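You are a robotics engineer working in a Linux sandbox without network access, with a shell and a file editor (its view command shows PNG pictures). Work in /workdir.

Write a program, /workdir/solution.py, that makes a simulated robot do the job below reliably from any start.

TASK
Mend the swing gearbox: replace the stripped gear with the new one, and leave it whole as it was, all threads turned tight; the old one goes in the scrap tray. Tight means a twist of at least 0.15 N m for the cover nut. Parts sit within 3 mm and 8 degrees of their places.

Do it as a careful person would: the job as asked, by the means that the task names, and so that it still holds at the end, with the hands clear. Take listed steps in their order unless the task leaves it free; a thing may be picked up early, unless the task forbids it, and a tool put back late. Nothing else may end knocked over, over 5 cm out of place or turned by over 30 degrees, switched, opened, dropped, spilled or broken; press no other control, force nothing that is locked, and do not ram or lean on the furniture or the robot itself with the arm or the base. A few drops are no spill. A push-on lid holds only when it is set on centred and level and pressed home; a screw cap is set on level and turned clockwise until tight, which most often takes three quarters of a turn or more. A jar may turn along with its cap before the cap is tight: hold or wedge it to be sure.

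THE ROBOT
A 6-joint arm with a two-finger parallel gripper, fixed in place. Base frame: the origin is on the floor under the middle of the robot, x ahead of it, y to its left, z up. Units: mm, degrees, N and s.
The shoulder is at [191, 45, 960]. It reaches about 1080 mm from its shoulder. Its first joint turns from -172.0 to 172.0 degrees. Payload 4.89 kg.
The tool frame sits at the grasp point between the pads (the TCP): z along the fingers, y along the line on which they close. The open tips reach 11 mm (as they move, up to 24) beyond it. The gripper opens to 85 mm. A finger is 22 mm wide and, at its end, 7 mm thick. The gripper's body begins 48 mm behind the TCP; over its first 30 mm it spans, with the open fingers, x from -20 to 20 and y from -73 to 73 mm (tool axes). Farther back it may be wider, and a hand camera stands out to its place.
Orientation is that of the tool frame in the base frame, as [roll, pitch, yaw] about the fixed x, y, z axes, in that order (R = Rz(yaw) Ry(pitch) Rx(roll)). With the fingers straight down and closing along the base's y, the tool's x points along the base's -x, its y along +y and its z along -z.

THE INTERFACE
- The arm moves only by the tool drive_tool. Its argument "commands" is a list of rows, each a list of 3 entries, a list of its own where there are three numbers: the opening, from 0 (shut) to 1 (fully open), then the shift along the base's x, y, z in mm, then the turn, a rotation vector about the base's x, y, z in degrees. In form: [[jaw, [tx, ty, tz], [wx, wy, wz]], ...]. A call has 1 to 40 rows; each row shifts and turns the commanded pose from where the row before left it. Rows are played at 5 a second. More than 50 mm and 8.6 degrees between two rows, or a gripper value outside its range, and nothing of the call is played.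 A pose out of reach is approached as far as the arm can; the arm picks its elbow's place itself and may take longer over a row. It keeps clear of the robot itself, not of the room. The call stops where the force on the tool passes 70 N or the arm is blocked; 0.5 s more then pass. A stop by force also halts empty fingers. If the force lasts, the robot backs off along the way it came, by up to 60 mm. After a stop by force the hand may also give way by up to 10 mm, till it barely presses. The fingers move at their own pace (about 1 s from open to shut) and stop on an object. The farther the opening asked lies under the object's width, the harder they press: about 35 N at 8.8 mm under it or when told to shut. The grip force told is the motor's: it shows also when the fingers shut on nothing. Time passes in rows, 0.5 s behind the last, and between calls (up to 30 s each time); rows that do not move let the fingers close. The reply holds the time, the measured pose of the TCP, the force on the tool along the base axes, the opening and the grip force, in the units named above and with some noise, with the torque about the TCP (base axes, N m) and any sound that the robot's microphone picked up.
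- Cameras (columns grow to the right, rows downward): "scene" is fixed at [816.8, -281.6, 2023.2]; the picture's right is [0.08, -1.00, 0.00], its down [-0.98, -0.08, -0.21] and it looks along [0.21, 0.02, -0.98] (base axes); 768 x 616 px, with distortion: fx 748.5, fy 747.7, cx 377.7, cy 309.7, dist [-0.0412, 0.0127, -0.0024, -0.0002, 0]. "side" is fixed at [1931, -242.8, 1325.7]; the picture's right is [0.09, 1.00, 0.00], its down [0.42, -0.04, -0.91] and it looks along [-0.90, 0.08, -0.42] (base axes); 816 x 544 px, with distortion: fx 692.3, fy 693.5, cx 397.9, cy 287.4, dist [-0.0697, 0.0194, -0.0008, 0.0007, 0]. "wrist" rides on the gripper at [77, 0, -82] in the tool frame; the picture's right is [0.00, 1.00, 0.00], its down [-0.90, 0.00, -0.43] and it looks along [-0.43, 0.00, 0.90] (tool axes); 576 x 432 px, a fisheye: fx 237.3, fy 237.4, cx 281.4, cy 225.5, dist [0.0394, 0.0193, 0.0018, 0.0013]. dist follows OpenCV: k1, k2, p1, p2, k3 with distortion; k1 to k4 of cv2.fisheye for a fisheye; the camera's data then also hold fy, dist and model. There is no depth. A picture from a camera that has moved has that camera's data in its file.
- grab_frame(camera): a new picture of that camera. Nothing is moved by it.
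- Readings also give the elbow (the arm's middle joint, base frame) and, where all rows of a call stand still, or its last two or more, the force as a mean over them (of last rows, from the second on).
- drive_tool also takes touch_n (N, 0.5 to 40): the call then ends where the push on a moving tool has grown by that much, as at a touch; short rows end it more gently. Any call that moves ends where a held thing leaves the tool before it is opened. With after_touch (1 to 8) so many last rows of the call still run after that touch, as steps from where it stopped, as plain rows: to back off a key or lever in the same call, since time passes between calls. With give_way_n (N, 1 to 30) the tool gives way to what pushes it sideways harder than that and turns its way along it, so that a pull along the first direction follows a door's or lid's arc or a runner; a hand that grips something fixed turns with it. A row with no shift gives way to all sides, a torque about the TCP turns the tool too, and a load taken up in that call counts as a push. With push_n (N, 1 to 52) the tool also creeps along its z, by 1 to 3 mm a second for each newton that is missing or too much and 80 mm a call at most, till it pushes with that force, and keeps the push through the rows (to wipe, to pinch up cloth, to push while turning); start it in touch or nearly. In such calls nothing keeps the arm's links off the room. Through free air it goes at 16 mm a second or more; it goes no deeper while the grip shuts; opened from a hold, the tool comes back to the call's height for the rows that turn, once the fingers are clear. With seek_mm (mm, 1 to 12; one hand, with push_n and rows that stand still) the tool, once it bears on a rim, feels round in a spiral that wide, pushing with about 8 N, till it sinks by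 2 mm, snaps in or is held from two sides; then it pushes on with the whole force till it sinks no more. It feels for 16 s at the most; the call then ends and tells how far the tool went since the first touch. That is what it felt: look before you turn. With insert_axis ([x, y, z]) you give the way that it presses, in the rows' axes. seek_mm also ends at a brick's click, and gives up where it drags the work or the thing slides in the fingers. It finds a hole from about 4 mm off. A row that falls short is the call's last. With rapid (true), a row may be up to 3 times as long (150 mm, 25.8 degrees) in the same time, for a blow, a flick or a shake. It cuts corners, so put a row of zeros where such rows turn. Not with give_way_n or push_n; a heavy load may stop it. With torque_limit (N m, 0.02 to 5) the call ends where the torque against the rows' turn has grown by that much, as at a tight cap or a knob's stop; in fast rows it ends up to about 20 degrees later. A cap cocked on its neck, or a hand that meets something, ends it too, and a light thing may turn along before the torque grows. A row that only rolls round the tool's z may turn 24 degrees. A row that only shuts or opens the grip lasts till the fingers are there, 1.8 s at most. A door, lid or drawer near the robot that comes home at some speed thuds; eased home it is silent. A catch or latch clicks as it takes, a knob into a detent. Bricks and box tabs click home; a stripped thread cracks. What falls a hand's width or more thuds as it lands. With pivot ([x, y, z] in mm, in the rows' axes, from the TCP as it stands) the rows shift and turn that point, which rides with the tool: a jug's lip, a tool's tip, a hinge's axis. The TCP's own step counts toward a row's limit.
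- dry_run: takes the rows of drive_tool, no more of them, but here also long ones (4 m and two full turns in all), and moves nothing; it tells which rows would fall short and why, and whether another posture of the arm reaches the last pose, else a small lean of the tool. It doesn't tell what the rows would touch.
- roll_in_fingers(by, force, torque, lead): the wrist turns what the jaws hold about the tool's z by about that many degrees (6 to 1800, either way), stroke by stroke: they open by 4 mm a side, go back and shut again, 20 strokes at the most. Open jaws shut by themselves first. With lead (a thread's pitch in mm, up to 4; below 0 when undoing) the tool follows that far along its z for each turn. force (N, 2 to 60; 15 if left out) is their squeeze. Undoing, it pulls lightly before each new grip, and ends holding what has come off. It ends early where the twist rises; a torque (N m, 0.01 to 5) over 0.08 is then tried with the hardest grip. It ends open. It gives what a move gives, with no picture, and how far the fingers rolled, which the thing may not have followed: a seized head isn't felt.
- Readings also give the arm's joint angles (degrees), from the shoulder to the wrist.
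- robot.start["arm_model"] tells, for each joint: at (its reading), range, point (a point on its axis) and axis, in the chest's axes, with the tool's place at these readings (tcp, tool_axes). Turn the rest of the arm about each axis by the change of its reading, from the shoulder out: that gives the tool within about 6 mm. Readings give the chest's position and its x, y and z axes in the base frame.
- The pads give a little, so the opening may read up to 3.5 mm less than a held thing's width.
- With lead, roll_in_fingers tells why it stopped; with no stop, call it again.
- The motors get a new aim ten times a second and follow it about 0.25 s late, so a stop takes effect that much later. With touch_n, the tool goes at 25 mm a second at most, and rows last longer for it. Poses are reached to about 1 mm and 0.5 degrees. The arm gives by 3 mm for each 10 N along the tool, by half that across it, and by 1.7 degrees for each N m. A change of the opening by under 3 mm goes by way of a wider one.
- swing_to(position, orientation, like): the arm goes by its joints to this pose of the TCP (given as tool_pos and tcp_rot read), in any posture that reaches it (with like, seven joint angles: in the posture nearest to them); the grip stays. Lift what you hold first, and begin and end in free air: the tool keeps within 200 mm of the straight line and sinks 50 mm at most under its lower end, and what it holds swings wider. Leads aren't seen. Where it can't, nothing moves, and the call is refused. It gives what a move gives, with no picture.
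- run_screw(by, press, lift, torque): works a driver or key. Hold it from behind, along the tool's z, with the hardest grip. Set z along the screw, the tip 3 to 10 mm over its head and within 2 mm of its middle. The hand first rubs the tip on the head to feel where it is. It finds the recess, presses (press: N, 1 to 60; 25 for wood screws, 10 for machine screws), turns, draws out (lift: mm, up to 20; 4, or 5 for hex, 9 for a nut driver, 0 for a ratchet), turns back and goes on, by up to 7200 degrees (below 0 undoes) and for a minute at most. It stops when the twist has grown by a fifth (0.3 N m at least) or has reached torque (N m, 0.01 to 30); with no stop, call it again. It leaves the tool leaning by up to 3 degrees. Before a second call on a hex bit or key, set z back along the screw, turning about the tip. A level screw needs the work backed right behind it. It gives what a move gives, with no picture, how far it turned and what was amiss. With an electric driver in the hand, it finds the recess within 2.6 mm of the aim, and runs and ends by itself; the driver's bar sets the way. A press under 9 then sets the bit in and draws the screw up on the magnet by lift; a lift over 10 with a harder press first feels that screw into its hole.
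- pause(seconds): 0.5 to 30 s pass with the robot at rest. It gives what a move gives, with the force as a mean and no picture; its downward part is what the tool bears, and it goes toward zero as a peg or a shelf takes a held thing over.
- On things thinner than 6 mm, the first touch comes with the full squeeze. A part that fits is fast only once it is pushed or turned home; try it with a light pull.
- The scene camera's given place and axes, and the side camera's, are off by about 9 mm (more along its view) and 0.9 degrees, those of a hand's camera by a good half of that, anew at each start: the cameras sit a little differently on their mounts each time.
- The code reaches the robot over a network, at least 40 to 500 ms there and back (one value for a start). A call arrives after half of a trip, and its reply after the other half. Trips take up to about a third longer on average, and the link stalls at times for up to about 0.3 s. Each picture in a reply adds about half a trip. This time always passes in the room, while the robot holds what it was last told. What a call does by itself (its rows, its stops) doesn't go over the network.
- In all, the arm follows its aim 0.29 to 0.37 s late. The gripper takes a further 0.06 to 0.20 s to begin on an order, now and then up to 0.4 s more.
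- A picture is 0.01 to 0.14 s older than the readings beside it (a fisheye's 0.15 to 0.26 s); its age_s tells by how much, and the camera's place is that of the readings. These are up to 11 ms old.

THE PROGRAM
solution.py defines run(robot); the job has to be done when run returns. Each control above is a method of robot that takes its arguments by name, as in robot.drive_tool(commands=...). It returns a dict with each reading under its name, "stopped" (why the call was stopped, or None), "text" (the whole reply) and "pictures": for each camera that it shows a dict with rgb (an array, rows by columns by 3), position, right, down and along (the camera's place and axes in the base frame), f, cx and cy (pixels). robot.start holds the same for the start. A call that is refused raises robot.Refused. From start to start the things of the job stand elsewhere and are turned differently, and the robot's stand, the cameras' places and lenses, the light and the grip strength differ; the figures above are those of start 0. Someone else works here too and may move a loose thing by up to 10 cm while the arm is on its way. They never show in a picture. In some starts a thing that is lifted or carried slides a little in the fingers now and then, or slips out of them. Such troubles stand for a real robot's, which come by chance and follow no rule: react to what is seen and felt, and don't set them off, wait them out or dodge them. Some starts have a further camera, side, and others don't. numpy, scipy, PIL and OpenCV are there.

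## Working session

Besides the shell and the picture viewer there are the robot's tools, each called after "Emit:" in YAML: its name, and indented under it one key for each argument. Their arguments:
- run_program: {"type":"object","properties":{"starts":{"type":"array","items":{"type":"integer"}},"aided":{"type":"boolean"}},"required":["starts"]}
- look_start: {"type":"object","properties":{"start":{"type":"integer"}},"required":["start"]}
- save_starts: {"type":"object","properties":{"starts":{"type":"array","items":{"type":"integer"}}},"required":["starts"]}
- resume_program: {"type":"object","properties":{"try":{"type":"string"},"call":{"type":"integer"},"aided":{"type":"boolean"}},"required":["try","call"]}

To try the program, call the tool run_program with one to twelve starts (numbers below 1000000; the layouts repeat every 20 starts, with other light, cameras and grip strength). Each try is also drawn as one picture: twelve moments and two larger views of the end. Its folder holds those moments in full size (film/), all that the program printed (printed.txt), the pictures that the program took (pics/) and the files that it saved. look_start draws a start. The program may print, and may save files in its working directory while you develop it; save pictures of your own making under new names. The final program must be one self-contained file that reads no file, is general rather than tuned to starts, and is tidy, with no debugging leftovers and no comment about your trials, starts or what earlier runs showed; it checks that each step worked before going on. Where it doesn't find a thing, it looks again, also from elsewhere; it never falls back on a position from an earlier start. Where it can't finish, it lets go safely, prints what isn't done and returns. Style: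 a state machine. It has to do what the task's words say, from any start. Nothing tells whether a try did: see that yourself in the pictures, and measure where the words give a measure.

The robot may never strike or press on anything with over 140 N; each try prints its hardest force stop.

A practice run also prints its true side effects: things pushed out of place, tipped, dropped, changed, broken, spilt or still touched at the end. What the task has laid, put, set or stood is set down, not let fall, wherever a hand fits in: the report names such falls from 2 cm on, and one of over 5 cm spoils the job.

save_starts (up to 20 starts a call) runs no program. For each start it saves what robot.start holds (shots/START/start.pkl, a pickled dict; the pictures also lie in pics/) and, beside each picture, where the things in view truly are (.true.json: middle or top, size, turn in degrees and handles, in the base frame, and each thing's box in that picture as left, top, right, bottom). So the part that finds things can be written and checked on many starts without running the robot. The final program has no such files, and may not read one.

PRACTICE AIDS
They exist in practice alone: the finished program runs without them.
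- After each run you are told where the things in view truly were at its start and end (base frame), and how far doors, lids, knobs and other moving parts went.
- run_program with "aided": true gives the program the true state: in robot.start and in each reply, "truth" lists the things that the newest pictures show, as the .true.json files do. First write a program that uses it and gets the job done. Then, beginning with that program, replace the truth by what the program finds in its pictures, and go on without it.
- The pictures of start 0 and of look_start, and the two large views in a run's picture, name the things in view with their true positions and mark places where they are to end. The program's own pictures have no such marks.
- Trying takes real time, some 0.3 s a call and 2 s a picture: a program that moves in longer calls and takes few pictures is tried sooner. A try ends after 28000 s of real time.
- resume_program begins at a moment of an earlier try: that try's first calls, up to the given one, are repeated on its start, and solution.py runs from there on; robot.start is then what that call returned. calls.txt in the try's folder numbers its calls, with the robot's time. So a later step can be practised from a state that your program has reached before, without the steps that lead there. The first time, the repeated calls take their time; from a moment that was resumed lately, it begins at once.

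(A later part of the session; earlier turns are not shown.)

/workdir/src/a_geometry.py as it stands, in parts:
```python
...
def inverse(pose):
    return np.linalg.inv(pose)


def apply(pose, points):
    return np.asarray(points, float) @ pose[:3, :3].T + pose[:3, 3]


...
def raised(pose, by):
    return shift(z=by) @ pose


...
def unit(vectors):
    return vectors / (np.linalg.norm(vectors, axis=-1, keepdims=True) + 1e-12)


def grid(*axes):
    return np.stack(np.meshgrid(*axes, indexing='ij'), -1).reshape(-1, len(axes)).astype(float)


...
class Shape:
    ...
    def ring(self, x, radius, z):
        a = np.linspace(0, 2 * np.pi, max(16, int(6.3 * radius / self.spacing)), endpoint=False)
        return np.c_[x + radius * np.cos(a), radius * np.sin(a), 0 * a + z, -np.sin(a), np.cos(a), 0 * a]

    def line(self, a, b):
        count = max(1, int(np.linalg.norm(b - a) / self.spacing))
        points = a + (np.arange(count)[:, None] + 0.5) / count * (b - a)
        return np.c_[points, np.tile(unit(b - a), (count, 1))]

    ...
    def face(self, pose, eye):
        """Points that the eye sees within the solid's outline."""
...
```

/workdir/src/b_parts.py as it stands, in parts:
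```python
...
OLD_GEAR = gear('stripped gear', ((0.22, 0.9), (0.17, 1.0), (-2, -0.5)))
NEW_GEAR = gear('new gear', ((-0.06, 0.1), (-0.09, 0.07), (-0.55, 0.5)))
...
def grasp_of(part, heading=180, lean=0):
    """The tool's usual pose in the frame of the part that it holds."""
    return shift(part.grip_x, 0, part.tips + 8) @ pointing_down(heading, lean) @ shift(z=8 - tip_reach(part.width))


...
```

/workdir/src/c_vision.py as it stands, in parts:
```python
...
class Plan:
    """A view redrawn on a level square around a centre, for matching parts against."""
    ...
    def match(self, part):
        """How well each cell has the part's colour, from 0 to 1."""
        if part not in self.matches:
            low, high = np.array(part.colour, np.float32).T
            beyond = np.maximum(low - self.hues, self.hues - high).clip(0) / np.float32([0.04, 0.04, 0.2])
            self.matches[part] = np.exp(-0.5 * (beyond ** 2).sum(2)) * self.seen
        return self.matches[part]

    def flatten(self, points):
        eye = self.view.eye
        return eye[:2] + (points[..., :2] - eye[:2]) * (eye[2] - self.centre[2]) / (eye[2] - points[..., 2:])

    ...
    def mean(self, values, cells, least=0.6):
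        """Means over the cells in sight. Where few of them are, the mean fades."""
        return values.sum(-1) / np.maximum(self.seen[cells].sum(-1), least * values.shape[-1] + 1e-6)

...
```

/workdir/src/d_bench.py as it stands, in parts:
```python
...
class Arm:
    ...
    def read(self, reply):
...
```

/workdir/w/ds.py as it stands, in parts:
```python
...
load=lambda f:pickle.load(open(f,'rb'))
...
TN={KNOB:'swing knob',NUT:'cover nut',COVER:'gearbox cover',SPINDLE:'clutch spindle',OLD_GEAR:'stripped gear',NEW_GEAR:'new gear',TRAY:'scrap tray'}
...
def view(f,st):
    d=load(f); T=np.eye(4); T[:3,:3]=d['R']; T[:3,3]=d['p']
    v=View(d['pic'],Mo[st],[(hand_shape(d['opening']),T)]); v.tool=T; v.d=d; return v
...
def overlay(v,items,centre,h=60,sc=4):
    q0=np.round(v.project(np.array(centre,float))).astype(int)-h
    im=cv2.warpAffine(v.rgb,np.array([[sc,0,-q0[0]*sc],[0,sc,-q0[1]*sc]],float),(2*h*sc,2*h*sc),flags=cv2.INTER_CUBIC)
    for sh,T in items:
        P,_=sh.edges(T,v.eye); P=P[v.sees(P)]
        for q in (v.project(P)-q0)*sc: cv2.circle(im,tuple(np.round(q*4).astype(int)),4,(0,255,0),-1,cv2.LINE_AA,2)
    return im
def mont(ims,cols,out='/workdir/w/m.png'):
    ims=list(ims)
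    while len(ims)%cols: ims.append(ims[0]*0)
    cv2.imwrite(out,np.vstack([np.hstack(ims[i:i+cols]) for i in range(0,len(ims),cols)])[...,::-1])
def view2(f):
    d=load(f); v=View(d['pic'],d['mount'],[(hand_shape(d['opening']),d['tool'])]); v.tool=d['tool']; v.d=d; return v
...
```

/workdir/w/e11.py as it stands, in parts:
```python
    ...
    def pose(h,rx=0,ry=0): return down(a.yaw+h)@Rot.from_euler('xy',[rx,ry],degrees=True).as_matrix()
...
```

```bash
cd /workdir; cat > w/lg.sh <<'E'
#!/bin/bash
# lg.sh run pattern before after
grep -n -m${5:-1} -B${3:-10} -A${4:-10} -- "$2" /workdir/runs/$1/log.txt | cut -d' ' -f1- | cut -c1-${W:-200} | sed 's/^[0-9]*[-:]//'
E
chmod +x w/lg.sh; w/lg.sh 026_start15 "missed" 18 24; echo; grep "sight\|again" runs/026_start15/log.txt | grep cover | grep -v nut | cut -c1-150; echo; w/lg.sh 026_start9 "not where" 8 12; echo; w/lg.sh 026_start2 "missed" 10 12
```

```text
    184 SNAP 51
  hold 0.48 [0.1 0.  8.2] [-0.2  0.  35.5] tilt 0.2 err [ 0.5 -0.2 -8.9] truetilt 0
== release clutch spindle try 2 cpu 64
    185 drive 1  t 539.2 p [ 0.1  0.1 98.9] h -180/0 F [-0.2, -0.5, -0.5] op 28.5 j7 -64.0 
    186 drive 7  t 541.4 p [  0.1  -0.2 125.7] h -180/0 F [-0.6, 0.4, 0.1] op 28.5 j7 -64.0 
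== verify clutch spindle try 2 cpu 64
    187 SNAP 52
  again clutch spindle 0.58 [ 0.  0. 44.] tilt 0.0 err [ 0.6 -0.2 -0.4] truetilt 0
!! The clutch spindle is at its seat.
== approach cover try 0 cpu 64
    188 drive 2  t 544.0 p [  0.2  -0.3 125.7] h -180/0 F [0.0, -0.4, -0.3] op 78.7 j7 -64.0 
    189 drive 5  t 545.8 p [ 64.9 -89.2 125.7] h -180/0 F [-0.4, 1.2, -0.5] op 78.7 j7 -62.9 
    190 drive 5  t 547.6 p [ 64.8 -89.2  54.7] h -180/0 F [1.3, 1.4, 0.0] op 78.7 j7 -62.9 
    191 SNAP 53
  again cover 1.05 [ 45.4 -88.9   0. ] tilt 0.0 err [ 0.2 -0.3 -0.3] truetilt 0
== grasp cover try 1 cpu 64
    192 drive 2  t 549.1 p [ 64.7 -89.2  49.9] h -179/0 F [1.1, 0.0, 0.4] op 78.7 j7 -63.3 
    193 drive 7 {'touch_n': 6} t 551.2 p [ 65.5 -89.   32.2] h -179/1 F [0.0, 0.2, 1.4] op 78.7 j7 -63.2 ['stopped in row 7: the force on the tool changed by as much as was asked; the commanded po
!! The fingers missed the cover.
    194 drive 1  t 552.2 p [ 65.5 -89.   32.6] h -179/0 F [0.6, -1.0, -0.1] op 78.7 j7 -63.2 
== back_off cover try 1 cpu 64
    195 drive 5  t 554.0 p [ 65.5 -89.   64.1] h -179/0 F [-0.3, -0.1, -0.1] op 78.7 j7 -63.2 
== approach cover try 2 cpu 64
    196 drive 6  t 556.1 p [ 69.4 -70.7 145.1] h 180/0 F [0.9, -0.2, -0.3] op 78.7 j7 -61.6 
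    197 SNAP 54
    198 drive 10  t 559.1 p [ 69.5 -70.9 144.6] h -135/0 F [0.1, -0.3, -0.3] op 78.7 j7 -107.0 
    199 SNAP 55
  sight cover 0.91 [ 45.1 -89.    0. ] tilt 0.0 err [-0.1 -0.5 -0.3] truetilt 0
    200 drive 39  t 588.9 p [ 65.7 -88.6  68.3] h 1/0 F [0.1, 0.2, -0.3] op 78.7 j7 116.7 
    201 drive 4  t 590.5 p [ 65.6 -89.   56.9] h 0/0 F [0.3, 0.4, -0.8] op 78.7 j7 117.2 
    202 SNAP 56
  again cover 0.53 [ 45.  -89.1   0. ] tilt 0.0 err [-0.2 -0.6 -0.3] truetilt 0
== grasp cover try 3 cpu 86
    203 drive 2  t 592.0 p [ 64.7 -88.8  51. ] h 0/0 F [-0.6, -0.2, -0.1] op 78.7 j7 117.1 
    204 drive 7 {'touch_n': 6} t 594.3 p [ 64.7 -88.7  32.2] h 1/1 F [-0.2, -0.5, -0.3] op 78.7 j7 116.8 ['stopped in row 7: the force on the tool changed by as much as was asked; the commanded po
!! The fingers missed the cover.
    205 drive 1  t 595.3 p [ 65.  -89.   32.6] h 1/0 F [-0.4, 0.3, 0.6] op 78.7 j7 116.8 
== back_off cover try 3 cpu 86
    206 drive 5  t 597.1 p [ 65.  -88.8  64.1] h 1/0 F [-0.2, 0.2, -0.9] op 78.7 j7 116.8 
== approach cover try 4 cpu 86
    207 drive 33  t 604.6 p [ 69.6 -70.3 145.5] h -180/0 F [-0.1, 0.0, -0.1] op 78.7 j7 -62.2 
    208 SNAP 57
    209 drive 10  t 607.7 p [ 69.  -71.3 145. ] h -135/0 F [-0.2, 0.0, 0.1] op 78.7 j7 -106.7 

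  again cover 0.96 [ 0.  0. 60.] tilt 0.0 err [ 0.5 -0.2 -0.3] truetilt 0
  again cover 1.04 [ 45. -89.   0.] tilt 0.0 err [-0.3 -0.5 -0.3] truetilt 0
  again cover 1.05 [ 45.4 -88.9   0. ] tilt 0.0 err [ 0.2 -0.3 -0.3] truetilt 0
  sight cover 0.91 [ 45.1 -89.    0. ] tilt 0.0 err [-0.1 -0.5 -0.3] truetilt 0
  again cover 0.53 [ 45.  -89.1   0. ] tilt 0.0 err [-0.2 -0.6 -0.3] truetilt 0
  sight cover 0.89 [ 45.1 -88.9  16.5] tilt 180.0 err [-0.2 -0.3 -0.3] truetilt 0
  again cover 0.88 [ 45.7 -89.   16.5] tilt 180.0 err [ 0.4 -0.5 -0.3] truetilt 0
  sight cover 0.79 [ 77.7 -88.5  16.5] tilt 180.0 err [-21.1  -0.4  -0.3] truetilt 0
  again cover 0.83 [ 77.7 -88.9  16.5] tilt 180.0 err [-21.1  -0.7  -0.3] truetilt 0
  sight cover 0.74 [ 44.9 -88.9   0. ] tilt 0.0 err [-0.3 -0.4 -0.3] truetilt 0
  again cover 1.01 [ 45.2 -89.    0. ] tilt 0.0 err [ 0.  -0.5 -0.3] truetilt 0
  sight cover 0.78 [ 77.6 -88.6   0. ] tilt 0.0 err [-21.2  -0.4  -0.3] truetilt 0
  again cover 0.37 [ 77.2 -88.9   0. ] tilt 0.0 err [-21.6  -0.8  -0.3] truetilt 0
  sight cover 0.70 [ 45.3 -89.   16.5] tilt 180.0 err [ 0.1 -0.5 -0.3] truetilt 0
  again cover 0.84 [ 45.1 -89.   16.5] tilt 180.0 err [-0.1 -0.4 -0.3] truetilt 0
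  sight cover 0.66 [ 77.6 -88.7  16.5] tilt 180.0 err [-21.3  -0.6  -0.3] truetilt 0
  again cover 0.29 [ 77.6 -88.7  16.5] tilt 180.0 err [-21.2  -0.6  -0.3] truetilt 0
  sight cover 0.60 [ 45.1 -88.8   0. ] tilt 0.0 err [-0.1 -0.3 -0.3] truetilt 0
  again cover 0.60 [ 44.9 -88.9   0. ] tilt 0.0 err [-0.4 -0.4 -0.3] truetilt 0
  sight cover 0.61 [ 77.7 -88.6   0. ] tilt 0.0 err [-21.2  -0.4  -0.3] truetilt 0
  again cover 0.37 [ 77.1 -89.    0. ] tilt 0.0 err [-21.7  -0.9  -0.3] truetilt 0
  sight cover 0.56 [ 45.1 -89.   16.5] tilt 180.0 err [-0.1 -0.5 -0.3] truetilt 0
  again cover 0.79 [ 45.4 -89.   16.5] tilt 180.0 err [ 0.1 -0.5 -0.3] truetilt 0

  again clutch spindle 0.63 [ 0.  0. 44.] tilt 0.0 err [-0.2 -0.  -0.3] truetilt 0
!! The clutch spindle is at its seat.
== approach cover try 0 cpu 59
    174 drive 2  t 521.6 p [ -1.2  -1.1 125.1] h -180/0 F [0.8, -0.2, -0.4] op 78.9 j7 -74.5 
    175 drive 6  t 523.7 p [  96.9 -101.2  125.8] h -180/0 F [-0.2, 0.0, 0.2] op 78.9 j7 -70.2 
    176 drive 5  t 525.5 p [  99.1 -103.3   55.1] h -180/0 F [-0.5, 0.9, 0.2] op 78.9 j7 -70.1 
    177 SNAP 49
  again cover -0.44 [ 82.6 -90.5   0. ] tilt 0.0 err [-63.   40.8  -0.2] truetilt 0
!! The cover is not where it was.
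== approach cover try 1 cpu 60
    178 drive 6  t 528.1 p [ 120.9 -101.9  144.6] h -180/0 F [0.0, -0.8, -0.1] op 78.9 j7 -68.7 
    179 SNAP 50
    180 drive 10  t 531.3 p [ 120.1 -104.5  143.7] h -135/0 F [0.3, 0.6, 0.9] op 78.9 j7 -113.1 
    181 SNAP 51
  sight cover 0.93 [ 146.2 -132.6    0. ] tilt 0.0 err [ 0.5  0.6 -0.2] truetilt 0
    182 drive 8  t 561.9 p [ 166.8 -133.7   63.2] h -177/1 F [-0.5, 0.6, -0.1] op 78.9 j7 -69.9 
    183 drive 4  t 563.5 p [ 167.3 -133.4   55.8] h -177/0 F [-0.1, -0.2, -0.5] op 78.9 j7 -69.7 
    184 SNAP 52
  again cover 0.74 [ 146.3 -132.6    0. ] tilt 0.0 err [ 0.7  0.8 -0.2] truetilt 0
== grasp cover try 2 cpu 88
    185 drive 2  t 565.2 p [ 166.2 -131.4   51. ] h -177/0 F [-0.5, -0.3, 0.1] op 78.9 j7 -69.7 

!! The clutch spindle is on the bench.
== approach stripped gear try 0 cpu 55
    111 drive 2  t 393.7 p [-129.3  135.3  129.3] h -180/0 F [0.0, 0.2, 0.3] op 28.5 j7 -76.9 
    112 drive 8  t 396.0 p [ 28.7   2.3 128. ] h -180/0 F [-0.7, 0.3, 0.5] op 28.5 j7 -65.4 
    113 drive 4  t 397.4 p [ 27.7   1.3 113.6] h -180/1 F [1.2, -0.1, -0.2] op 28.5 j7 -65.6 
    114 SNAP 32
  again stripped gear 0.79 [27.6 -0.  44. ] tilt 0.0 err [ 0.3  0.2 -0.3] truetilt 0
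== grasp stripped gear try 1 cpu 55
    115 drive 2  t 398.7 p [ 27.4   0.  107.5] h -180/0 F [-0.2, 0.4, -0.6] op 28.5 j7 -65.6 
    116 drive 7 {'touch_n': 6} t 401.1 p [27.4 -1.  82.2] h -180/0 F [-0.3, -0.5, 0.6] op 28.5 j7 -65.6 ['stopped in row 7: the force on the tool changed by as much as was asked; the commanded pos
!! The fingers missed the stripped gear.
    117 drive 1  t 402.0 p [27.4 -1.  82.2] h -180/0 F [-0.7, -0.1, 2.2] op 28.5 j7 -65.6 
== back_off stripped gear try 1 cpu 55
    118 drive 5  t 403.6 p [ 27.4  -0.8 113.7] h -180/0 F [-1.0, -0.1, 0.2] op 28.5 j7 -65.6 
== approach stripped gear try 2 cpu 55
    119 drive 4  t 405.1 p [ 44.7   1.  144.7] h 180/0 F [0.5, -0.2, 0.0] op 28.5 j7 -63.9 
    120 SNAP 33
    121 drive 10  t 407.9 p [ 42.3   0.2 144.2] h 135/0 F [-0.2, -0.1, -0.3] op 28.5 j7 -19.6 
    122 SNAP 34
  sight stripped gear 0.66 [27.6 -0.  44. ] tilt 0.0 err [ 0.3  0.2 -0.3] truetilt 0
    123 drive 10  t 428.0 p [ 26.9   0.3 112.1] h -180/0 F [-0.7, -0.3, 0.0] op 28.5 j7 -65.7 
    124 SNAP 35
  again stripped gear 0.80 [27.6 -0.  44. ] tilt 0.0 err [ 0.3  0.2 -0.3] truetilt 0
```

View /workdir/runs/026_start15/film.png

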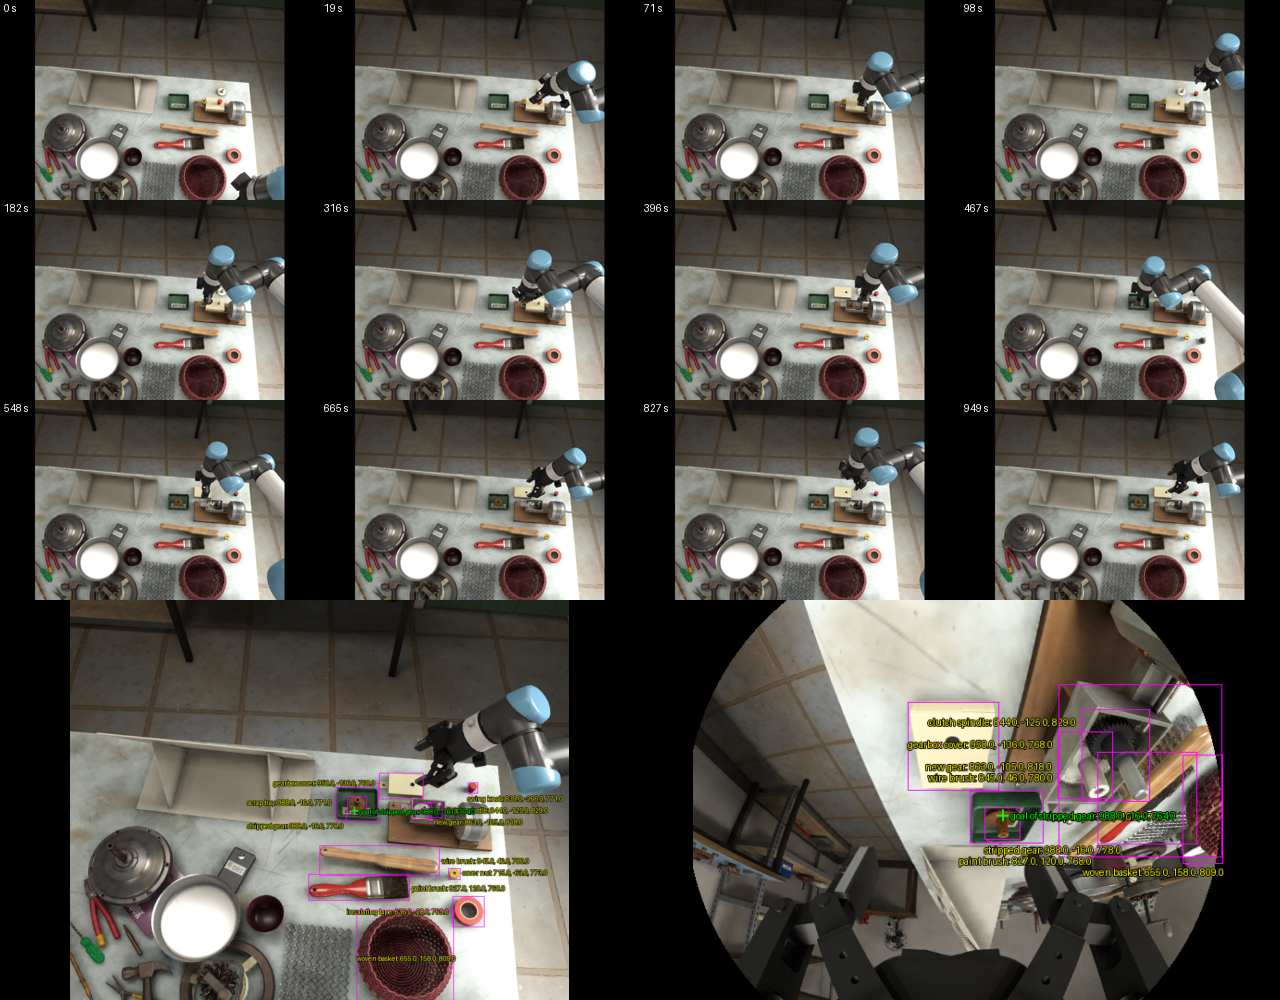

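```bash
cd /workdir/w; cat > t15.py <<'E'
from ds import *
by={q.name:q for q in TN}
def inhand(runs):
    for r in runs:
        prev=None
        for f in sorted(glob.glob(f'{r}/snap_*')):
            d=load(f); st=f.split('_',3)[-1][:-4]
            if not d.get('held') or not d['part']: prev=None; continue
            part=by[d['part']]; t=d['truth'].get(TN[part])
            if TN[part] not in d['seen']: continue
            yield r.split('/')[-1],f,part,d,t
if __name__=='__main__':
    last=None; line=''
    for r,f,part,d,t in inhand(sorted(glob.glob('/workdir/runs/02[56]_*'))):
        m=apply(inverse(d['tool']),np.array(t['centre'])-[0,0,.5]); n=apply(inverse(grasp_of(part)),part.shape.middle)
        if 'lift' in f: print(line); line=f'{r} {part.name[:8]:8s}'
        line+=' [%.1f %.1f %.1f t%d]'%(*(m-n),t['tilt'])
    print(line)
E
python t15.py
```

```text
025_start13 knob     [2.5 0.2 -1.9 t0] [2.5 -0.2 -2.2 t0] [2.6 0.3 -1.9 t0]
025_start13 cover nu [-0.2 0.0 1.3 t1] [-1.0 0.2 1.1 t1] [-0.6 -0.3 1.2 t1]
025_start13 cover    [0.2 0.0 -0.9 t0]
025_start13 cover    [-0.0 0.1 0.7 t1] [-0.4 0.3 -0.1 t1] [-0.1 -0.3 0.7 t1]
025_start13 clutch s [1.3 -0.5 0.1 t1] [1.7 -0.2 -0.0 t0] [1.1 0.4 -0.0 t0]
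025_start13 stripped [0.3 0.1 0.2 t0] [0.9 0.1 0.1 t1] [1.1 0.3 1.0 t1]
025_start13 stripped [1.2 -0.0 -0.8 t0] [0.8 -0.3 -0.9 t0] [1.0 -0.3 0.1 t0] [1.6 -0.0 -0.1 t0]
025_start13 new gear [1.3 -0.3 -1.5 t0] [1.4 0.2 -1.7 t0] [1.7 -0.2 -0.7 t0]
025_start13 new gear [1.9 0.3 -1.7 t0] [2.1 -0.3 -1.1 t0] [2.3 -0.0 -1.9 t0] [1.7 0.2 -2.0 t0] [1.9 0.4 -1.6 t0]
025_start13 new gear [0.0 0.4 -0.8 t0] [0.1 -0.1 -1.0 t0] [0.5 0.3 -0.1 t0]
025_start13 clutch s [0.7 -0.4 -0.9 t0] [0.8 0.0 -1.1 t1] [1.0 0.1 -0.8 t0]
025_start13 cover    [-0.2 -0.1 -1.2 t0] [-0.7 0.3 -0.6 t1] [-0.0 -0.0 -1.0 t0]
025_start13 cover nu [-1.3 0.5 -0.5 t0] [-1.2 0.2 -0.8 t0] [-0.5 0.0 -0.3 t0]
025_start13 knob     [1.0 0.4 -0.5 t0] [1.1 0.0 0.3 t1] [0.7 0.1 0.2 t1]
026_start15 knob     [-0.5 -0.2 0.1 t1] [-0.3 -0.2 -0.0 t0] [-0.4 -0.3 0.1 t0]
026_start15 cover nu [0.1 0.4 -0.5 t0] [0.2 -0.6 -0.9 t0] [-0.1 -0.4 -0.5 t0]
026_start15 cover    [0.4 0.1 -0.2 t0] [0.2 -0.0 -0.1 t1] [-0.2 -0.2 0.8 t0]
026_start15 clutch s [0.0 -0.2 -0.0 t0] [0.8 0.5 0.6 t0] [0.0 -0.3 0.6 t0]
026_start15 stripped [-0.1 0.3 0.0 t0] [0.5 -0.3 -0.5 t0] [-0.4 -0.5 0.2 t0]
026_start15 stripped [2.0 -0.3 -0.5 t0] [1.7 -0.4 -0.2 t0] [1.7 -0.4 -0.2 t0] [1.4 -0.2 0.2 t1]
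026_start15 new gear [0.6 0.3 0.4 t0] [1.1 -0.5 0.4 t0] [0.1 0.2 0.7 t0] [0.9 0.3 -0.2 t0]
026_start15 clutch s [0.1 0.6 -0.6 t0] [-0.0 -0.2 -1.0 t0] [0.7 0.2 -0.2 t0]
026_start2 knob     [-0.2 -0.4 -0.5 t0] [-0.0 0.2 -1.0 t1] [0.1 0.3 -0.3 t1]
026_start2 cover nu [0.1 -0.1 1.7 t0] [0.6 0.2 1.9 t0] [-0.3 -0.2 2.2 t0]
026_start2 cover    [-0.7 -0.0 0.6 t0] [-1.3 -0.4 1.1 t1] [-0.5 0.2 0.2 t0]
026_start2 clutch s [0.9 0.0 0.5 t0] [1.3 -0.1 0.1 t0] [1.3 0.1 0.4 t0]
026_start2 stripped [-1.2 0.0 -0.9 t0] [-1.0 0.3 -0.8 t0] [-1.0 0.3 -0.8 t0] [-1.2 0.4 -0.6 t0]
026_start2 new gear [-0.6 0.3 -0.2 t0] [-0.6 -0.1 -0.2 t0] [-0.3 -0.2 0.5 t0] [-0.5 0.1 -0.4 t0]
026_start2 clutch s [-0.2 -0.2 -1.1 t0] [-0.7 -0.2 -0.6 t1] [-0.7 0.2 -1.1 t1] [-0.2 0.4 -1.4 t1]
026_start2 cover    [-0.6 -0.4 0.2 t0] [-0.3 -0.1 -0.8 t0] [0.1 -0.0 0.1 t0]
026_start2 cover nu [-0.9 -0.1 -1.5 t0] [-0.5 0.4 -2.0 t0] [-0.5 0.1 -1.7 t0]
026_start2 knob     [-0.2 -0.2 -0.6 t0] [0.7 -0.1 -0.9 t1] [0.7 -0.5 -0.3 t0]
026_start4 knob     [0.1 0.2 -1.8 t0] [0.4 0.4 -1.6 t1] [0.1 0.3 -1.2 t1]
026_start4 cover nu [0.6 -0.2 -0.5 t0] [1.5 -0.0 -0.6 t0] [1.3 -0.1 -0.4 t0]
026_start4 cover    [-0.2 -0.1 0.2 t0] [-0.2 0.0 5.9 t1] [-0.7 0.7 6.3 t1]
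026_start4 clutch s [0.6 -0.4 1.5 t0] [0.6 -0.0 1.1 t1] [0.4 0.3 1.2 t0]
026_start4 stripped [0.5 0.2 -2.4 t0] [0.5 0.6 -1.9 t0] [0.5 0.6 -2.9 t0] [0.3 0.3 -2.3 t0]
026_start4 new gear [0.5 -0.4 -1.4 t0] [0.8 -0.3 -0.7 t0] [0.3 -0.5 -0.6 t0]
026_start4 new gear [0.2 -0.3 -1.1 t0] [0.6 -0.1 -1.0 t1] [-0.3 0.1 -0.3 t0]
026_start4 clutch s [-0.1 -0.0 -1.5 t0] [0.2 0.2 -1.4 t0] [0.1 -0.3 -0.7 t1]
026_start4 cover    [0.4 0.0 -0.8 t0] [-0.1 0.3 -0.8 t1] [0.5 -0.1 -0.8 t0]
026_start4 cover nu [-2.0 0.0 -2.4 t0] [-1.8 -0.5 -1.9 t0] [-1.8 0.4 -2.7 t0]
026_start4 knob     [-0.7 0.1 -0.0 t0] [-0.5 -0.5 -0.4 t1] [-0.7 0.1 0.3 t0]
026_start9 knob     [-0.3 0.5 0.4 t0] [0.0 0.3 0.1 t1] [-0.2 -0.1 0.4 t1]
026_start9 cover nu [-0.4 0.5 -1.0 t0] [-0.3 -0.2 3.8 t0] [-0.5 -0.0 3.6 t0]
026_start9 cover    [-0.6 0.6 -0.0 t0] [-1.0 0.1 0.4 t0] [-0.5 -0.3 -0.0 t0]
026_start9 clutch s [1.6 -0.1 0.1 t0] [0.9 -0.1 -0.3 t0] [0.8 -0.1 0.2 t0]
026_start9 stripped [0.4 0.2 0.1 t0] [0.4 -0.1 0.2 t0] [0.4 -0.1 0.2 t0] [-0.3 -0.3 0.5 t0]
026_start9 new gear [-1.0 0.4 0.7 t0] [-0.4 0.3 0.3 t0] [-0.5 -0.7 1.1 t0] [-0.4 0.1 0.2 t0]
026_start9 clutch s [-0.2 0.7 -0.2 t0] [-0.1 -0.5 -0.8 t0] [0.3 -0.2 -0.3 t0]
026_start9 cover    [0.1 0.3 -0.3 t0] [-0.8 0.1 -0.2 t0] [0.5 -0.2 -0.4 t1]
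026_start9 cover nu [-1.2 0.2 1.3 t0] [-0.4 0.2 1.6 t0] [-0.7 -0.2 1.2 t0]
026_start9 knob     [0.6 0.1 0.2 t0] [-0.2 -0.1 -0.2 t1] [0.2 -0.3 0.2 t0]
```

```bash
cd /workdir/w; cat > t16.py <<'E'
from t15 import *
import collections
Z=np.arange(-14,14.1,.5)
def prof(plan,part,shape,pose,clip=None,col=.5):
    shifts=grid([0],[0],Z)
    points, ways = shape.edges(pose, plan.view.eye)
    way = unit(plan.flatten(points + 0.1 * ways) - plan.flatten(points)) @ [1, 1j]
    cells = plan.cells(points + shifts[:, None])
    e=-(plan.grain[cells] * way.conj() ** 2).real
    if clip is not None: e=e.clip(clip)
    edges = plan.mean(e, cells)
    cells = plan.cells(shape.face(pose, plan.view.eye) + shifts[:, None])
    return edges + col * np.minimum(plan.mean(plan.match(part)[cells], cells) / 0.7, 1) - col
if __name__=='__main__':
    P=collections.defaultdict(list)
    for r,f,part,d,t in inhand(sorted(glob.glob('/workdir/runs/02[56]_*'))):
        v=view2(f); pose=d['tool']@d['hold']; pose=raised(pose,t['centre'][2]-.6-apply(pose,part.shape.middle)[2])
        plan=Plan(v,apply(pose,part.shape.middle),part.shape.radius+50)
        P[part.name].append((prof(plan,part,part.shape,pose),prof(plan,part,part.shape,pose,0),prof(plan,part,part.shape,pose,None,0)))
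    import matplotlib; matplotlib.use('Agg'); import matplotlib.pyplot as plt
    fig,ax=plt.subplots(3,6,figsize=(18,9))
    for i,(n,L) in enumerate(P.items()):
        for k in range(3):
            for l in L: ax[k,i].plot(Z,l[k],lw=.6)
        ax[0,i].set_title(n)
    plt.tight_layout(); plt.savefig('m.png',dpi=80)
E
python t16.py
```

```text
Traceback (most recent call last):
  File "/workdir/w/t16.py", line 20, in <module>
    import matplotlib; matplotlib.use('Agg'); import matplotlib.pyplot as plt
    ^^^^^^^^^^^^^^^^^
ModuleNotFoundError: No module named 'matplotlib'
```

```bash
cd /workdir/w; cat >> ds.py <<'E'
def plot(curves,title='',lo=-.5,hi=1.1,w=260,h=220):
    im=np.full((h,w,3),255,np.uint8); rng=np.random.default_rng(1)
    for y in (0,.5,1): cv2.line(im,(0,int((hi-y)/(hi-lo)*h)),(w,int((hi-y)/(hi-lo)*h)),(200,200,200))
    cv2.line(im,(w//2,0),(w//2,h),(200,200,200))
    for c in curves:
        p=np.c_[np.linspace(0,w,len(c)),(hi-np.array(c))/(hi-lo)*h]
        cv2.polylines(im,[np.round(p*8).astype(np.int32)],False,tuple(int(x) for x in rng.integers(0,200,3)),1,cv2.LINE_AA,3)
    cv2.putText(im,title,(3,14),0,.45,(0,0,0)); im[:,0]=0; im[0]=0; return im
E
python - <<'E'
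s=open('t16.py').read()
s=s[:s.index('    import matplotlib')]+"    mont([plot([l[k] for l in L],n) for k in range(3) for n,L in P.items()],6)\n"
open('t16.py','w').write(s)
E
python t16.py
```

```text
(no output)
```

View /workdir/w/m.png

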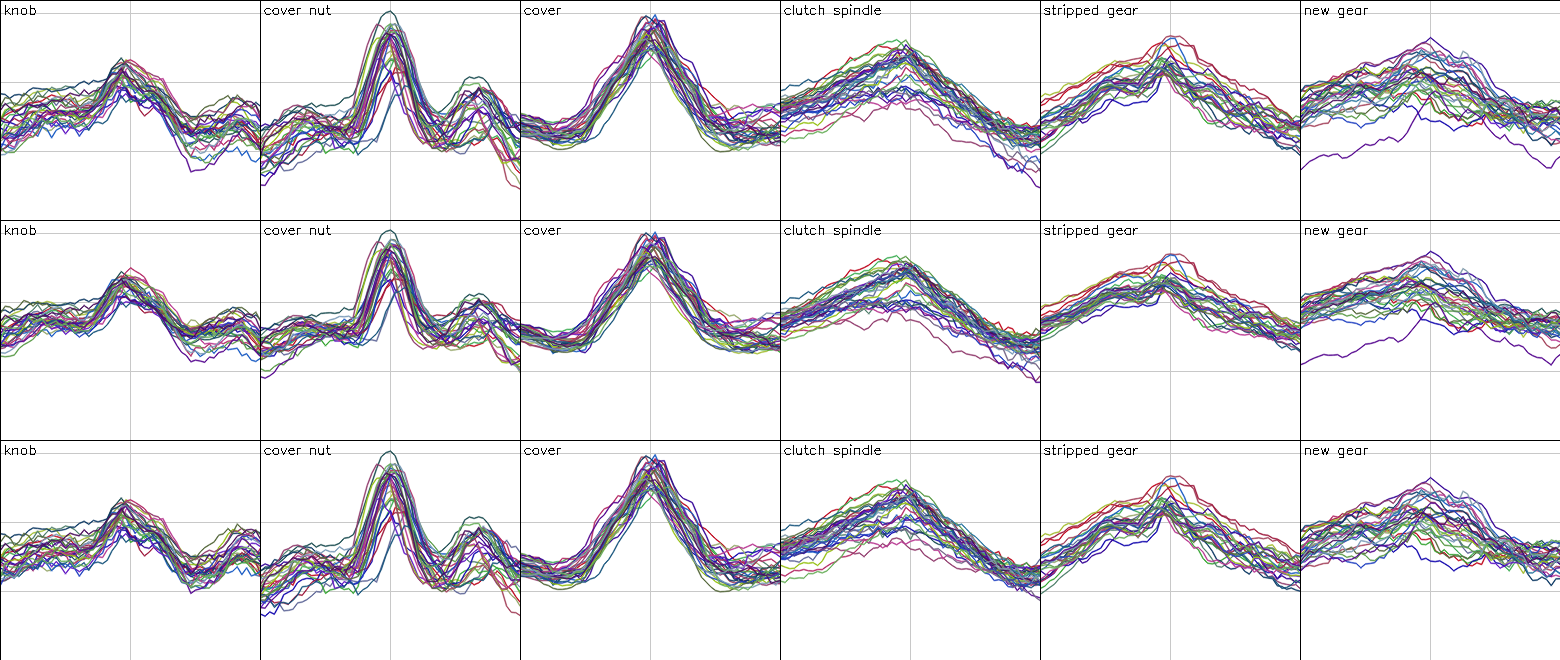

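```bash
cd /workdir/w; cat > t17.py <<'E'
from t16 import *
def prof2(plan,part,pose,mode):
    shifts=grid([0],[0],Z); shape=part.shape
    points, ways = shape.edges(pose, plan.view.eye)
    h=apply(inverse(pose),points)[:,2]
    keep=np.abs(ways[:,2])<.5
    if mode==1: keep&=h>shape.height-1
    points,ways=points[keep],ways[keep]
    way = unit(plan.flatten(points + 0.1 * ways) - plan.flatten(points)) @ [1, 1j]
    cells = plan.cells(points + shifts[:, None])
    e=-(plan.grain[cells] * way.conj() ** 2).real
    return plan.mean(e, cells)
P=collections.defaultdict(list); ims=collections.defaultdict(list)
for r,f,part,d,t in inhand(sorted(glob.glob('/workdir/runs/02[56]_*'))):
    v=view2(f); pose=d['tool']@d['hold']; pose=raised(pose,t['centre'][2]-.6-apply(pose,part.shape.middle)[2])
    plan=Plan(v,apply(pose,part.shape.middle),part.shape.radius+30,.5)
    P[part.name].append((prof(plan,part,part.shape,pose),prof2(plan,part,pose,0),prof2(plan,part,pose,1)))
    if 'insert' in f or part is OLD_GEAR: ims[part.name].append(overlay(v,[(part.shape,pose)],apply(pose,part.shape.middle),h=55,sc=2.36) if 0 else cv2.resize(overlay(v,[(part.shape,pose)],apply(pose,part.shape.middle),h=55,sc=4),(260,220),interpolation=cv2.INTER_AREA))
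mont([plot([l[k] for l in L],n) for k in range(3) for n,L in P.items()]+[ims[n][1] for n in P],6)
E
python t17.py
```

```text
(no output)
```

View /workdir/w/m.png

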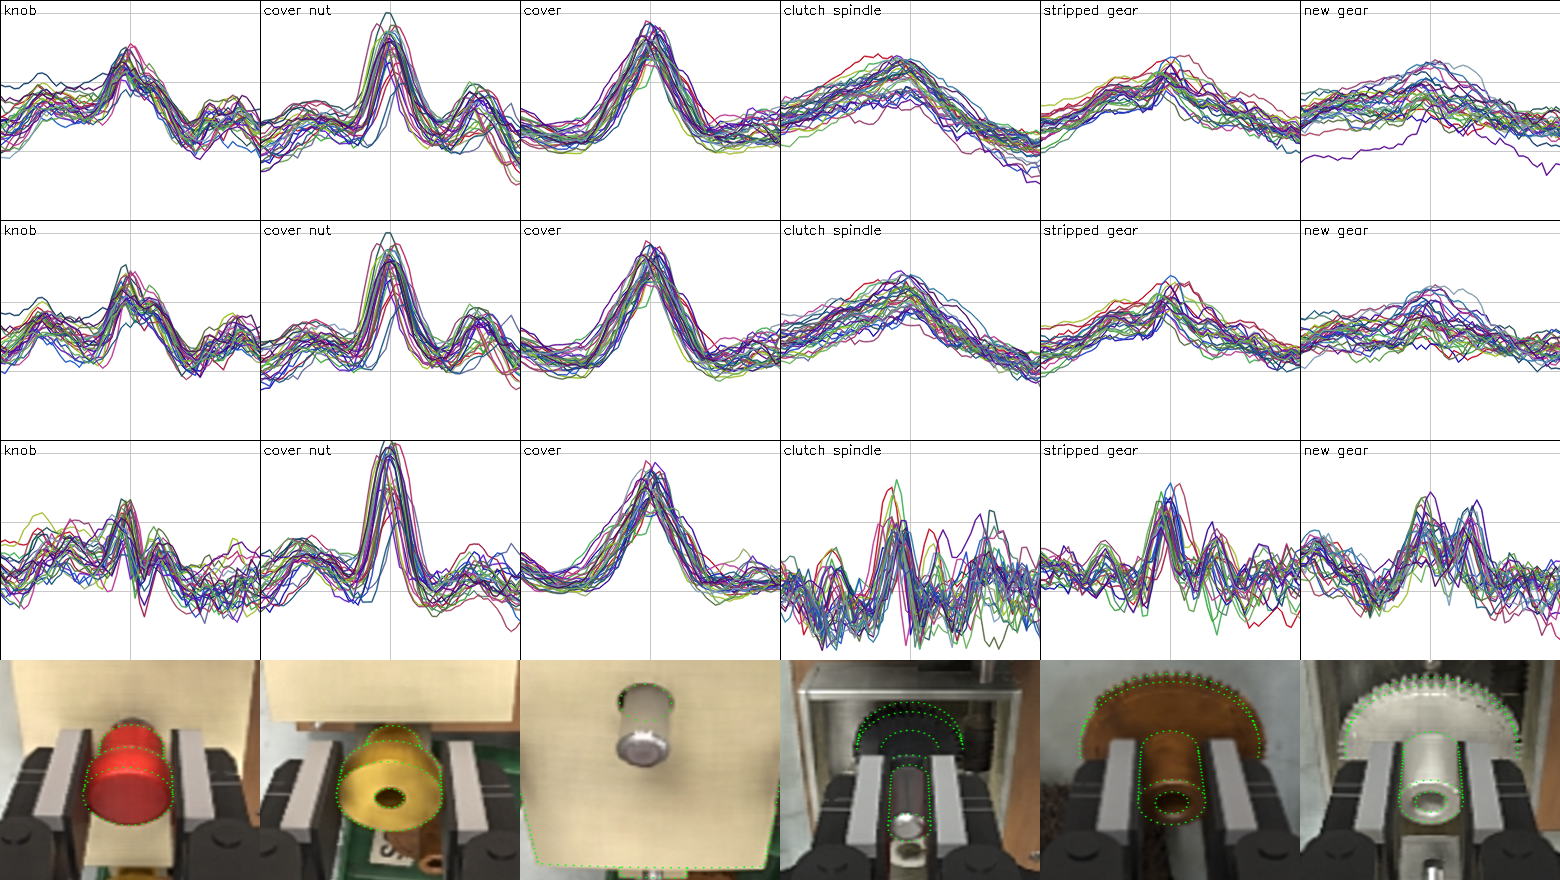

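```bash
cd /workdir/w; cat > t18.py <<'E'
from t16 import *
exec(open('t17.py').read().split('P=collections')[0])
P=collections.defaultdict(list)
for r,f,part,d,t in inhand(sorted(glob.glob('/workdir/runs/02[56]_*'))):
    v=view2(f); pose=d['tool']@d['hold']; pose=raised(pose,t['centre'][2]-.6-apply(pose,part.shape.middle)[2])
    L=[]
    for p in (1,.7,.5):
        plan=Plan(v,apply(pose,part.shape.middle),part.shape.radius+30,p)
        L.append((prof(plan,part,part.shape,pose),prof2(plan,part,pose,1)))
    P[part.name].append(L)
pickle.dump(dict(P),open('prof.pkl','wb'))
for k,p in enumerate((1,.7,.5)):
  for w in (0,.3,.5,.8):
    o=f'pitch {p} w {w}'
    for n,L in P.items():
        S=np.array([l[k][0]+w*l[k][1] for l in L]); e=Z[S.argmax(1)]; near=np.abs(Z)<=2
        m=S[:,near].max(1)-S[:,np.abs(Z)>3].max(1)
        o+=f' | {n[:5]} {np.median(e):.1f} bad {(np.abs(e)>2).sum()} m {m.min():.2f} {np.median(m):.2f}'
    print(o)
E
python t18.py
```

```text
pitch 1 w 0 | knob -1.0 bad 1 m -0.01 0.17 | cover 0.0 bad 0 m 0.14 0.43 | cover 0.2 bad 0 m 0.17 0.31 | clutc -0.5 bad 5 m -0.15 0.07 | strip -0.5 bad 1 m 0.04 0.10 | new g -1.0 bad 9 m -0.07 0.07
pitch 1 w 0.3 | knob -1.0 bad 1 m -0.04 0.21 | cover 0.0 bad 0 m 0.21 0.64 | cover 0.0 bad 0 m 0.22 0.41 | clutc -1.0 bad 3 m -0.11 0.14 | strip -0.5 bad 0 m 0.10 0.18 | new g -1.0 bad 10 m -0.09 0.11
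pitch 1 w 0.5 | knob -1.0 bad 1 m -0.06 0.22 | cover 0.0 bad 0 m 0.26 0.80 | cover 0.0 bad 0 m 0.25 0.48 | clutc -1.5 bad 5 m -0.09 0.19 | strip -0.5 bad 0 m 0.10 0.23 | new g -1.0 bad 10 m -0.11 0.10
pitch 1 w 0.8 | knob -1.0 bad 1 m -0.09 0.26 | cover 0.0 bad 0 m 0.34 1.01 | cover 0.0 bad 0 m 0.29 0.58 | clutc -1.5 bad 7 m -0.16 0.24 | strip -0.5 bad 0 m 0.10 0.31 | new g -1.0 bad 10 m -0.16 0.08
pitch 0.7 w 0 | knob -1.0 bad 0 m 0.02 0.19 | cover 0.0 bad 0 m 0.13 0.45 | cover 0.0 bad 0 m 0.17 0.33 | clutc -0.5 bad 2 m -0.00 0.09 | strip -0.5 bad 0 m 0.06 0.11 | new g -1.0 bad 5 m -0.08 0.08
pitch 0.7 w 0.3 | knob -1.0 bad 1 m -0.01 0.24 | cover 0.0 bad 0 m 0.20 0.65 | cover 0.0 bad 0 m 0.20 0.42 | clutc -1.0 bad 2 m -0.02 0.18 | strip -0.5 bad 0 m 0.12 0.21 | new g -1.0 bad 7 m -0.09 0.09
pitch 0.7 w 0.5 | knob -1.0 bad 2 m -0.02 0.29 | cover 0.0 bad 0 m 0.25 0.79 | cover 0.0 bad 0 m 0.22 0.49 | clutc -1.5 bad 2 m -0.06 0.25 | strip -0.5 bad 0 m 0.13 0.27 | new g -1.0 bad 9 m -0.10 0.08
pitch 0.7 w 0.8 | knob -1.0 bad 2 m -0.05 0.35 | cover 0.0 bad 0 m 0.34 1.00 | cover 0.0 bad 0 m 0.25 0.59 | clutc -1.5 bad 4 m -0.11 0.34 | strip -0.5 bad 0 m 0.13 0.35 | new g -1.0 bad 10 m -0.12 0.07
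pitch 0.5 w 0 | knob -0.5 bad 1 m 0.04 0.21 | cover 0.0 bad 0 m 0.18 0.43 | cover 0.0 bad 0 m 0.20 0.37 | clutc -0.5 bad 3 m -0.03 0.08 | strip -0.5 bad 0 m 0.03 0.10 | new g -1.0 bad 6 m -0.08 0.09
pitch 0.5 w 0.3 | knob -0.5 bad 1 m 0.02 0.26 | cover 0.0 bad 0 m 0.28 0.67 | cover 0.0 bad 0 m 0.23 0.48 | clutc -1.5 bad 2 m -0.00 0.21 | strip -0.5 bad 0 m 0.12 0.21 | new g -0.5 bad 8 m -0.08 0.07
pitch 0.5 w 0.5 | knob -0.5 bad 1 m 0.02 0.30 | cover 0.0 bad 0 m 0.35 0.79 | cover 0.0 bad 0 m 0.25 0.55 | clutc -1.5 bad 2 m -0.03 0.30 | strip -0.5 bad 0 m 0.17 0.27 | new g -0.5 bad 8 m -0.10 0.07
pitch 0.5 w 0.8 | knob -0.5 bad 1 m 0.01 0.34 | cover 0.0 bad 0 m 0.45 1.02 | cover 0.0 bad 0 m 0.28 0.65 | clutc -1.5 bad 2 m -0.07 0.40 | strip -0.5 bad 0 m 0.20 0.36 | new g -0.5 bad 7 m -0.16 0.07
```

```bash
cd /workdir/w; cat > t19.py <<'E'
from t16 import *
Rr=np.arange(8,26,.5); acc=collections.defaultdict(list); ims=[]
for r,f,part,d,t in inhand(sorted(glob.glob('/workdir/runs/02[56]_*'))):
    if part not in (NEW_GEAR,OLD_GEAR): continue
    v=view2(f); pose=d['tool']@d['hold']; pose=raised(pose,t['centre'][2]-.6-apply(pose,part.shape.middle)[2])
    plan=Plan(v,apply(pose,part.shape.middle),part.shape.radius+30,.7); o=[]
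    for R in Rr:
        L=part.shape.ring(0,R,5.2); points,ways=apply(pose,L[:,:3]),L[:,3:]@pose[:3,:3].T
        way = unit(plan.flatten(points + 0.1 * ways) - plan.flatten(points)) @ [1, 1j]; cells=plan.cells(points[None])
        o.append(plan.mean(-(plan.grain[cells] * way.conj() ** 2).real,cells,.2)[0])
    acc[part.name].append(o)
    if part is NEW_GEAR and 'lift' in f and len(ims)<4: ims.append(cv2.resize(overlay(v,[],apply(pose,(0,0,8)),h=55,sc=6),(400,400),interpolation=cv2.INTER_AREA))
print(Rr)
for n,L in acc.items(): print(n,np.mean(L,0))
mont([plot(L,n,-1,1,400,400) for n,L in acc.items()]+ims,3)
E
python t19.py
```

```text
[ 8.   8.5  9.   9.5 10.  10.5 11.  11.5 12.  12.5 13.  13.5 14.  14.5 15.  15.5 16.  16.5 17.  17.5 18.  18.5 19.  19.5 20.  20.5 21.  21.5 22.  22.5 23.  23.5 24.  24.5 25.  25.5]
stripped gear [-0.04 -0.1  -0.09 -0.02  0.    0.02 -0.01 -0.04 -0.09 -0.1  -0.11 -0.08 -0.08 -0.06 -0.07 -0.1  -0.13 -0.12 -0.07 -0.02  0.01  0.03  0.1   0.2   0.31  0.38  0.42  0.45  0.5   0.54  0.58  0.57  0.53  0.47  0.4   0.34]
new gear [-0.02 -0.13 -0.15 -0.09  0.01  0.1   0.15  0.16  0.17  0.18  0.2   0.21  0.2   0.19  0.17  0.14  0.12  0.13  0.16  0.19  0.21  0.19  0.1   0.06  0.12  0.26  0.38  0.41  0.43  0.44  0.47  0.5   0.51  0.49  0.44  0.39]
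```

View /workdir/w/m.png

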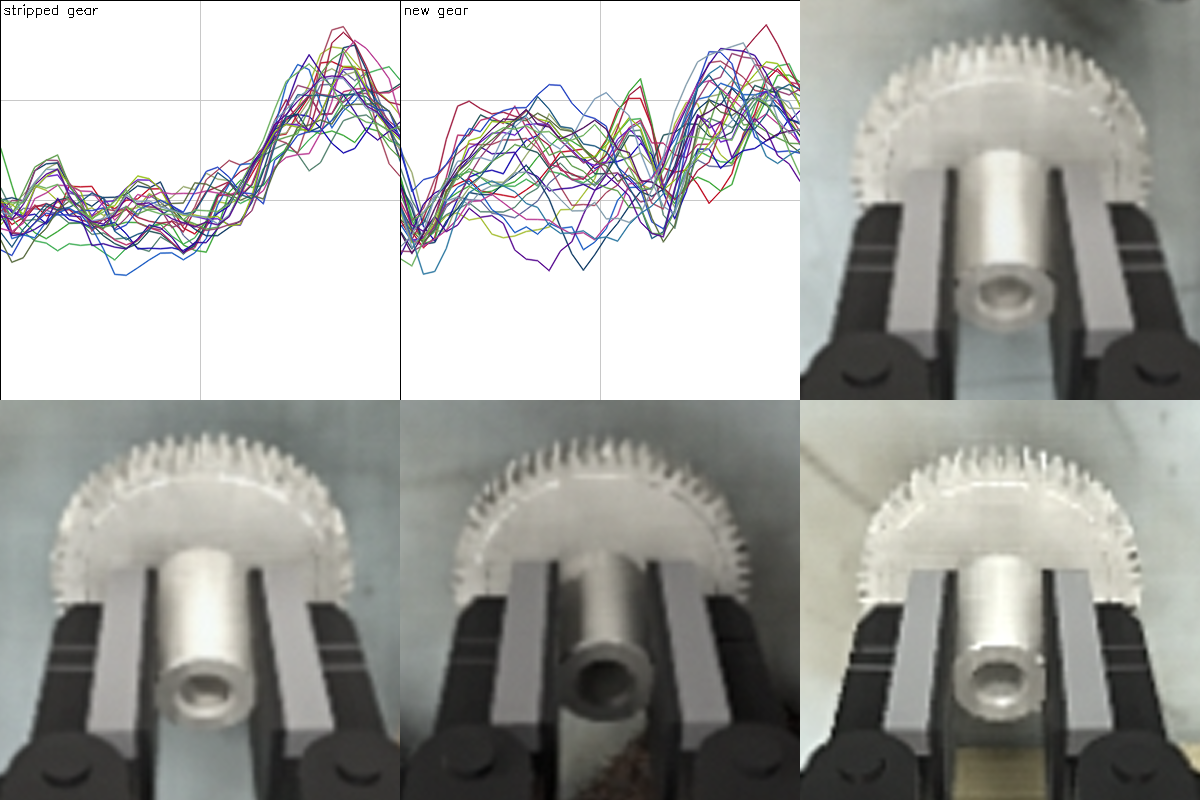

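```bash
cd /workdir/w; cat > t20.py <<'E'
from t16 import *
P=load('prof.pkl')
for k,p in ((1,.7),(2,.5)):
 for w in (0,.3,.5):
  for thr in (.06,.1):
    o=f'p {p} w {w} thr {thr}'
    for n,L in P.items():
        o+=f' | {n[:5]}'
        S=np.array([l[k][0]+w*l[k][1] for l in L])
        for s in (0,3.5,5,7):
            stay=S[:,np.abs(Z-s)<=1].max(1); m=(Z<=s+2)&(Z>=s-12)
            e=np.where(S[:,m].max(1)-stay>thr,Z[m][S[:,m].argmax(1)],s)
            o+=' %2d'%(np.abs(e)>2.2).sum()
    print(o)
print({n:len(L) for n,L in P.items()})
E
python t20.py
```

```text
p 0.7 w 0 thr 0.06 | knob  0  2  0  0 | cover  0  1  0  0 | cover  0  0  0  0 | clutc  1  3  2  2 | strip  0  2  1  0 | new g  5  7  6  4
p 0.7 w 0 thr 0.1 | knob  0  3  1  0 | cover  0  2  0  0 | cover  0  1  0  0 | clutc  0  6  2  2 | strip  0  3  1  0 | new g  1 14 10  5
p 0.7 w 0.3 thr 0.06 | knob  0  2  1  1 | cover  0  0  0  0 | cover  0  0  0  0 | clutc  2  2  2  2 | strip  0  0  0  0 | new g  5  9  9  6
p 0.7 w 0.3 thr 0.1 | knob  0  2  1  1 | cover  0  1  0  0 | cover  0  1  0  0 | clutc  1  3  2  2 | strip  0  1  0  0 | new g  1 13 10  6
p 0.7 w 0.5 thr 0.06 | knob  0  2  2  2 | cover  0  0  0  0 | cover  0  0  0  0 | clutc  2  2  2  2 | strip  0  0  0  0 | new g  5 10  8  6
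p 0.7 w 0.5 thr 0.1 | knob  0  2  2  2 | cover  0  0  0  0 | cover  0  1  0  0 | clutc  2  3  2  3 | strip  0  0  0  0 | new g  1 16 10  6
p 0.5 w 0 thr 0.06 | knob  0  2  1  1 | cover  0  1  0  0 | cover  0  0  0  0 | clutc  0  4  2  2 | strip  0  3  0  0 | new g  2 10  8  6
p 0.5 w 0 thr 0.1 | knob  0  3  1  1 | cover  0  2  0  0 | cover  0  1  0  0 | clutc  0  5  2  2 | strip  0  5  1  0 | new g  0 13 10  9
p 0.5 w 0.3 thr 0.06 | knob  0  2  1  1 | cover  0  0  0  0 | cover  0  0  0  0 | clutc  1  2  2  2 | strip  0  0  0  0 | new g  2  7  5  5
p 0.5 w 0.3 thr 0.1 | knob  0  2  1  1 | cover  0  1  0  0 | cover  0  1  0  0 | clutc  0  2  2  2 | strip  0  0  0  0 | new g  0 10  8  6
p 0.5 w 0.5 thr 0.06 | knob  0  2  1  1 | cover  0  0  0  0 | cover  0  0  0  0 | clutc  2  2  2  2 | strip  0  0  0  0 | new g  2  7  5  5
p 0.5 w 0.5 thr 0.1 | knob  0  2  1  1 | cover  0  1  0  0 | cover  0  1  0  0 | clutc  1  2  2  2 | strip  0  0  0  0 | new g  0 10  8  5
{'knob': 27, 'cover nut': 27, 'cover': 28, 'clutch spindle': 31, 'stripped gear': 26, 'new gear': 29}
```

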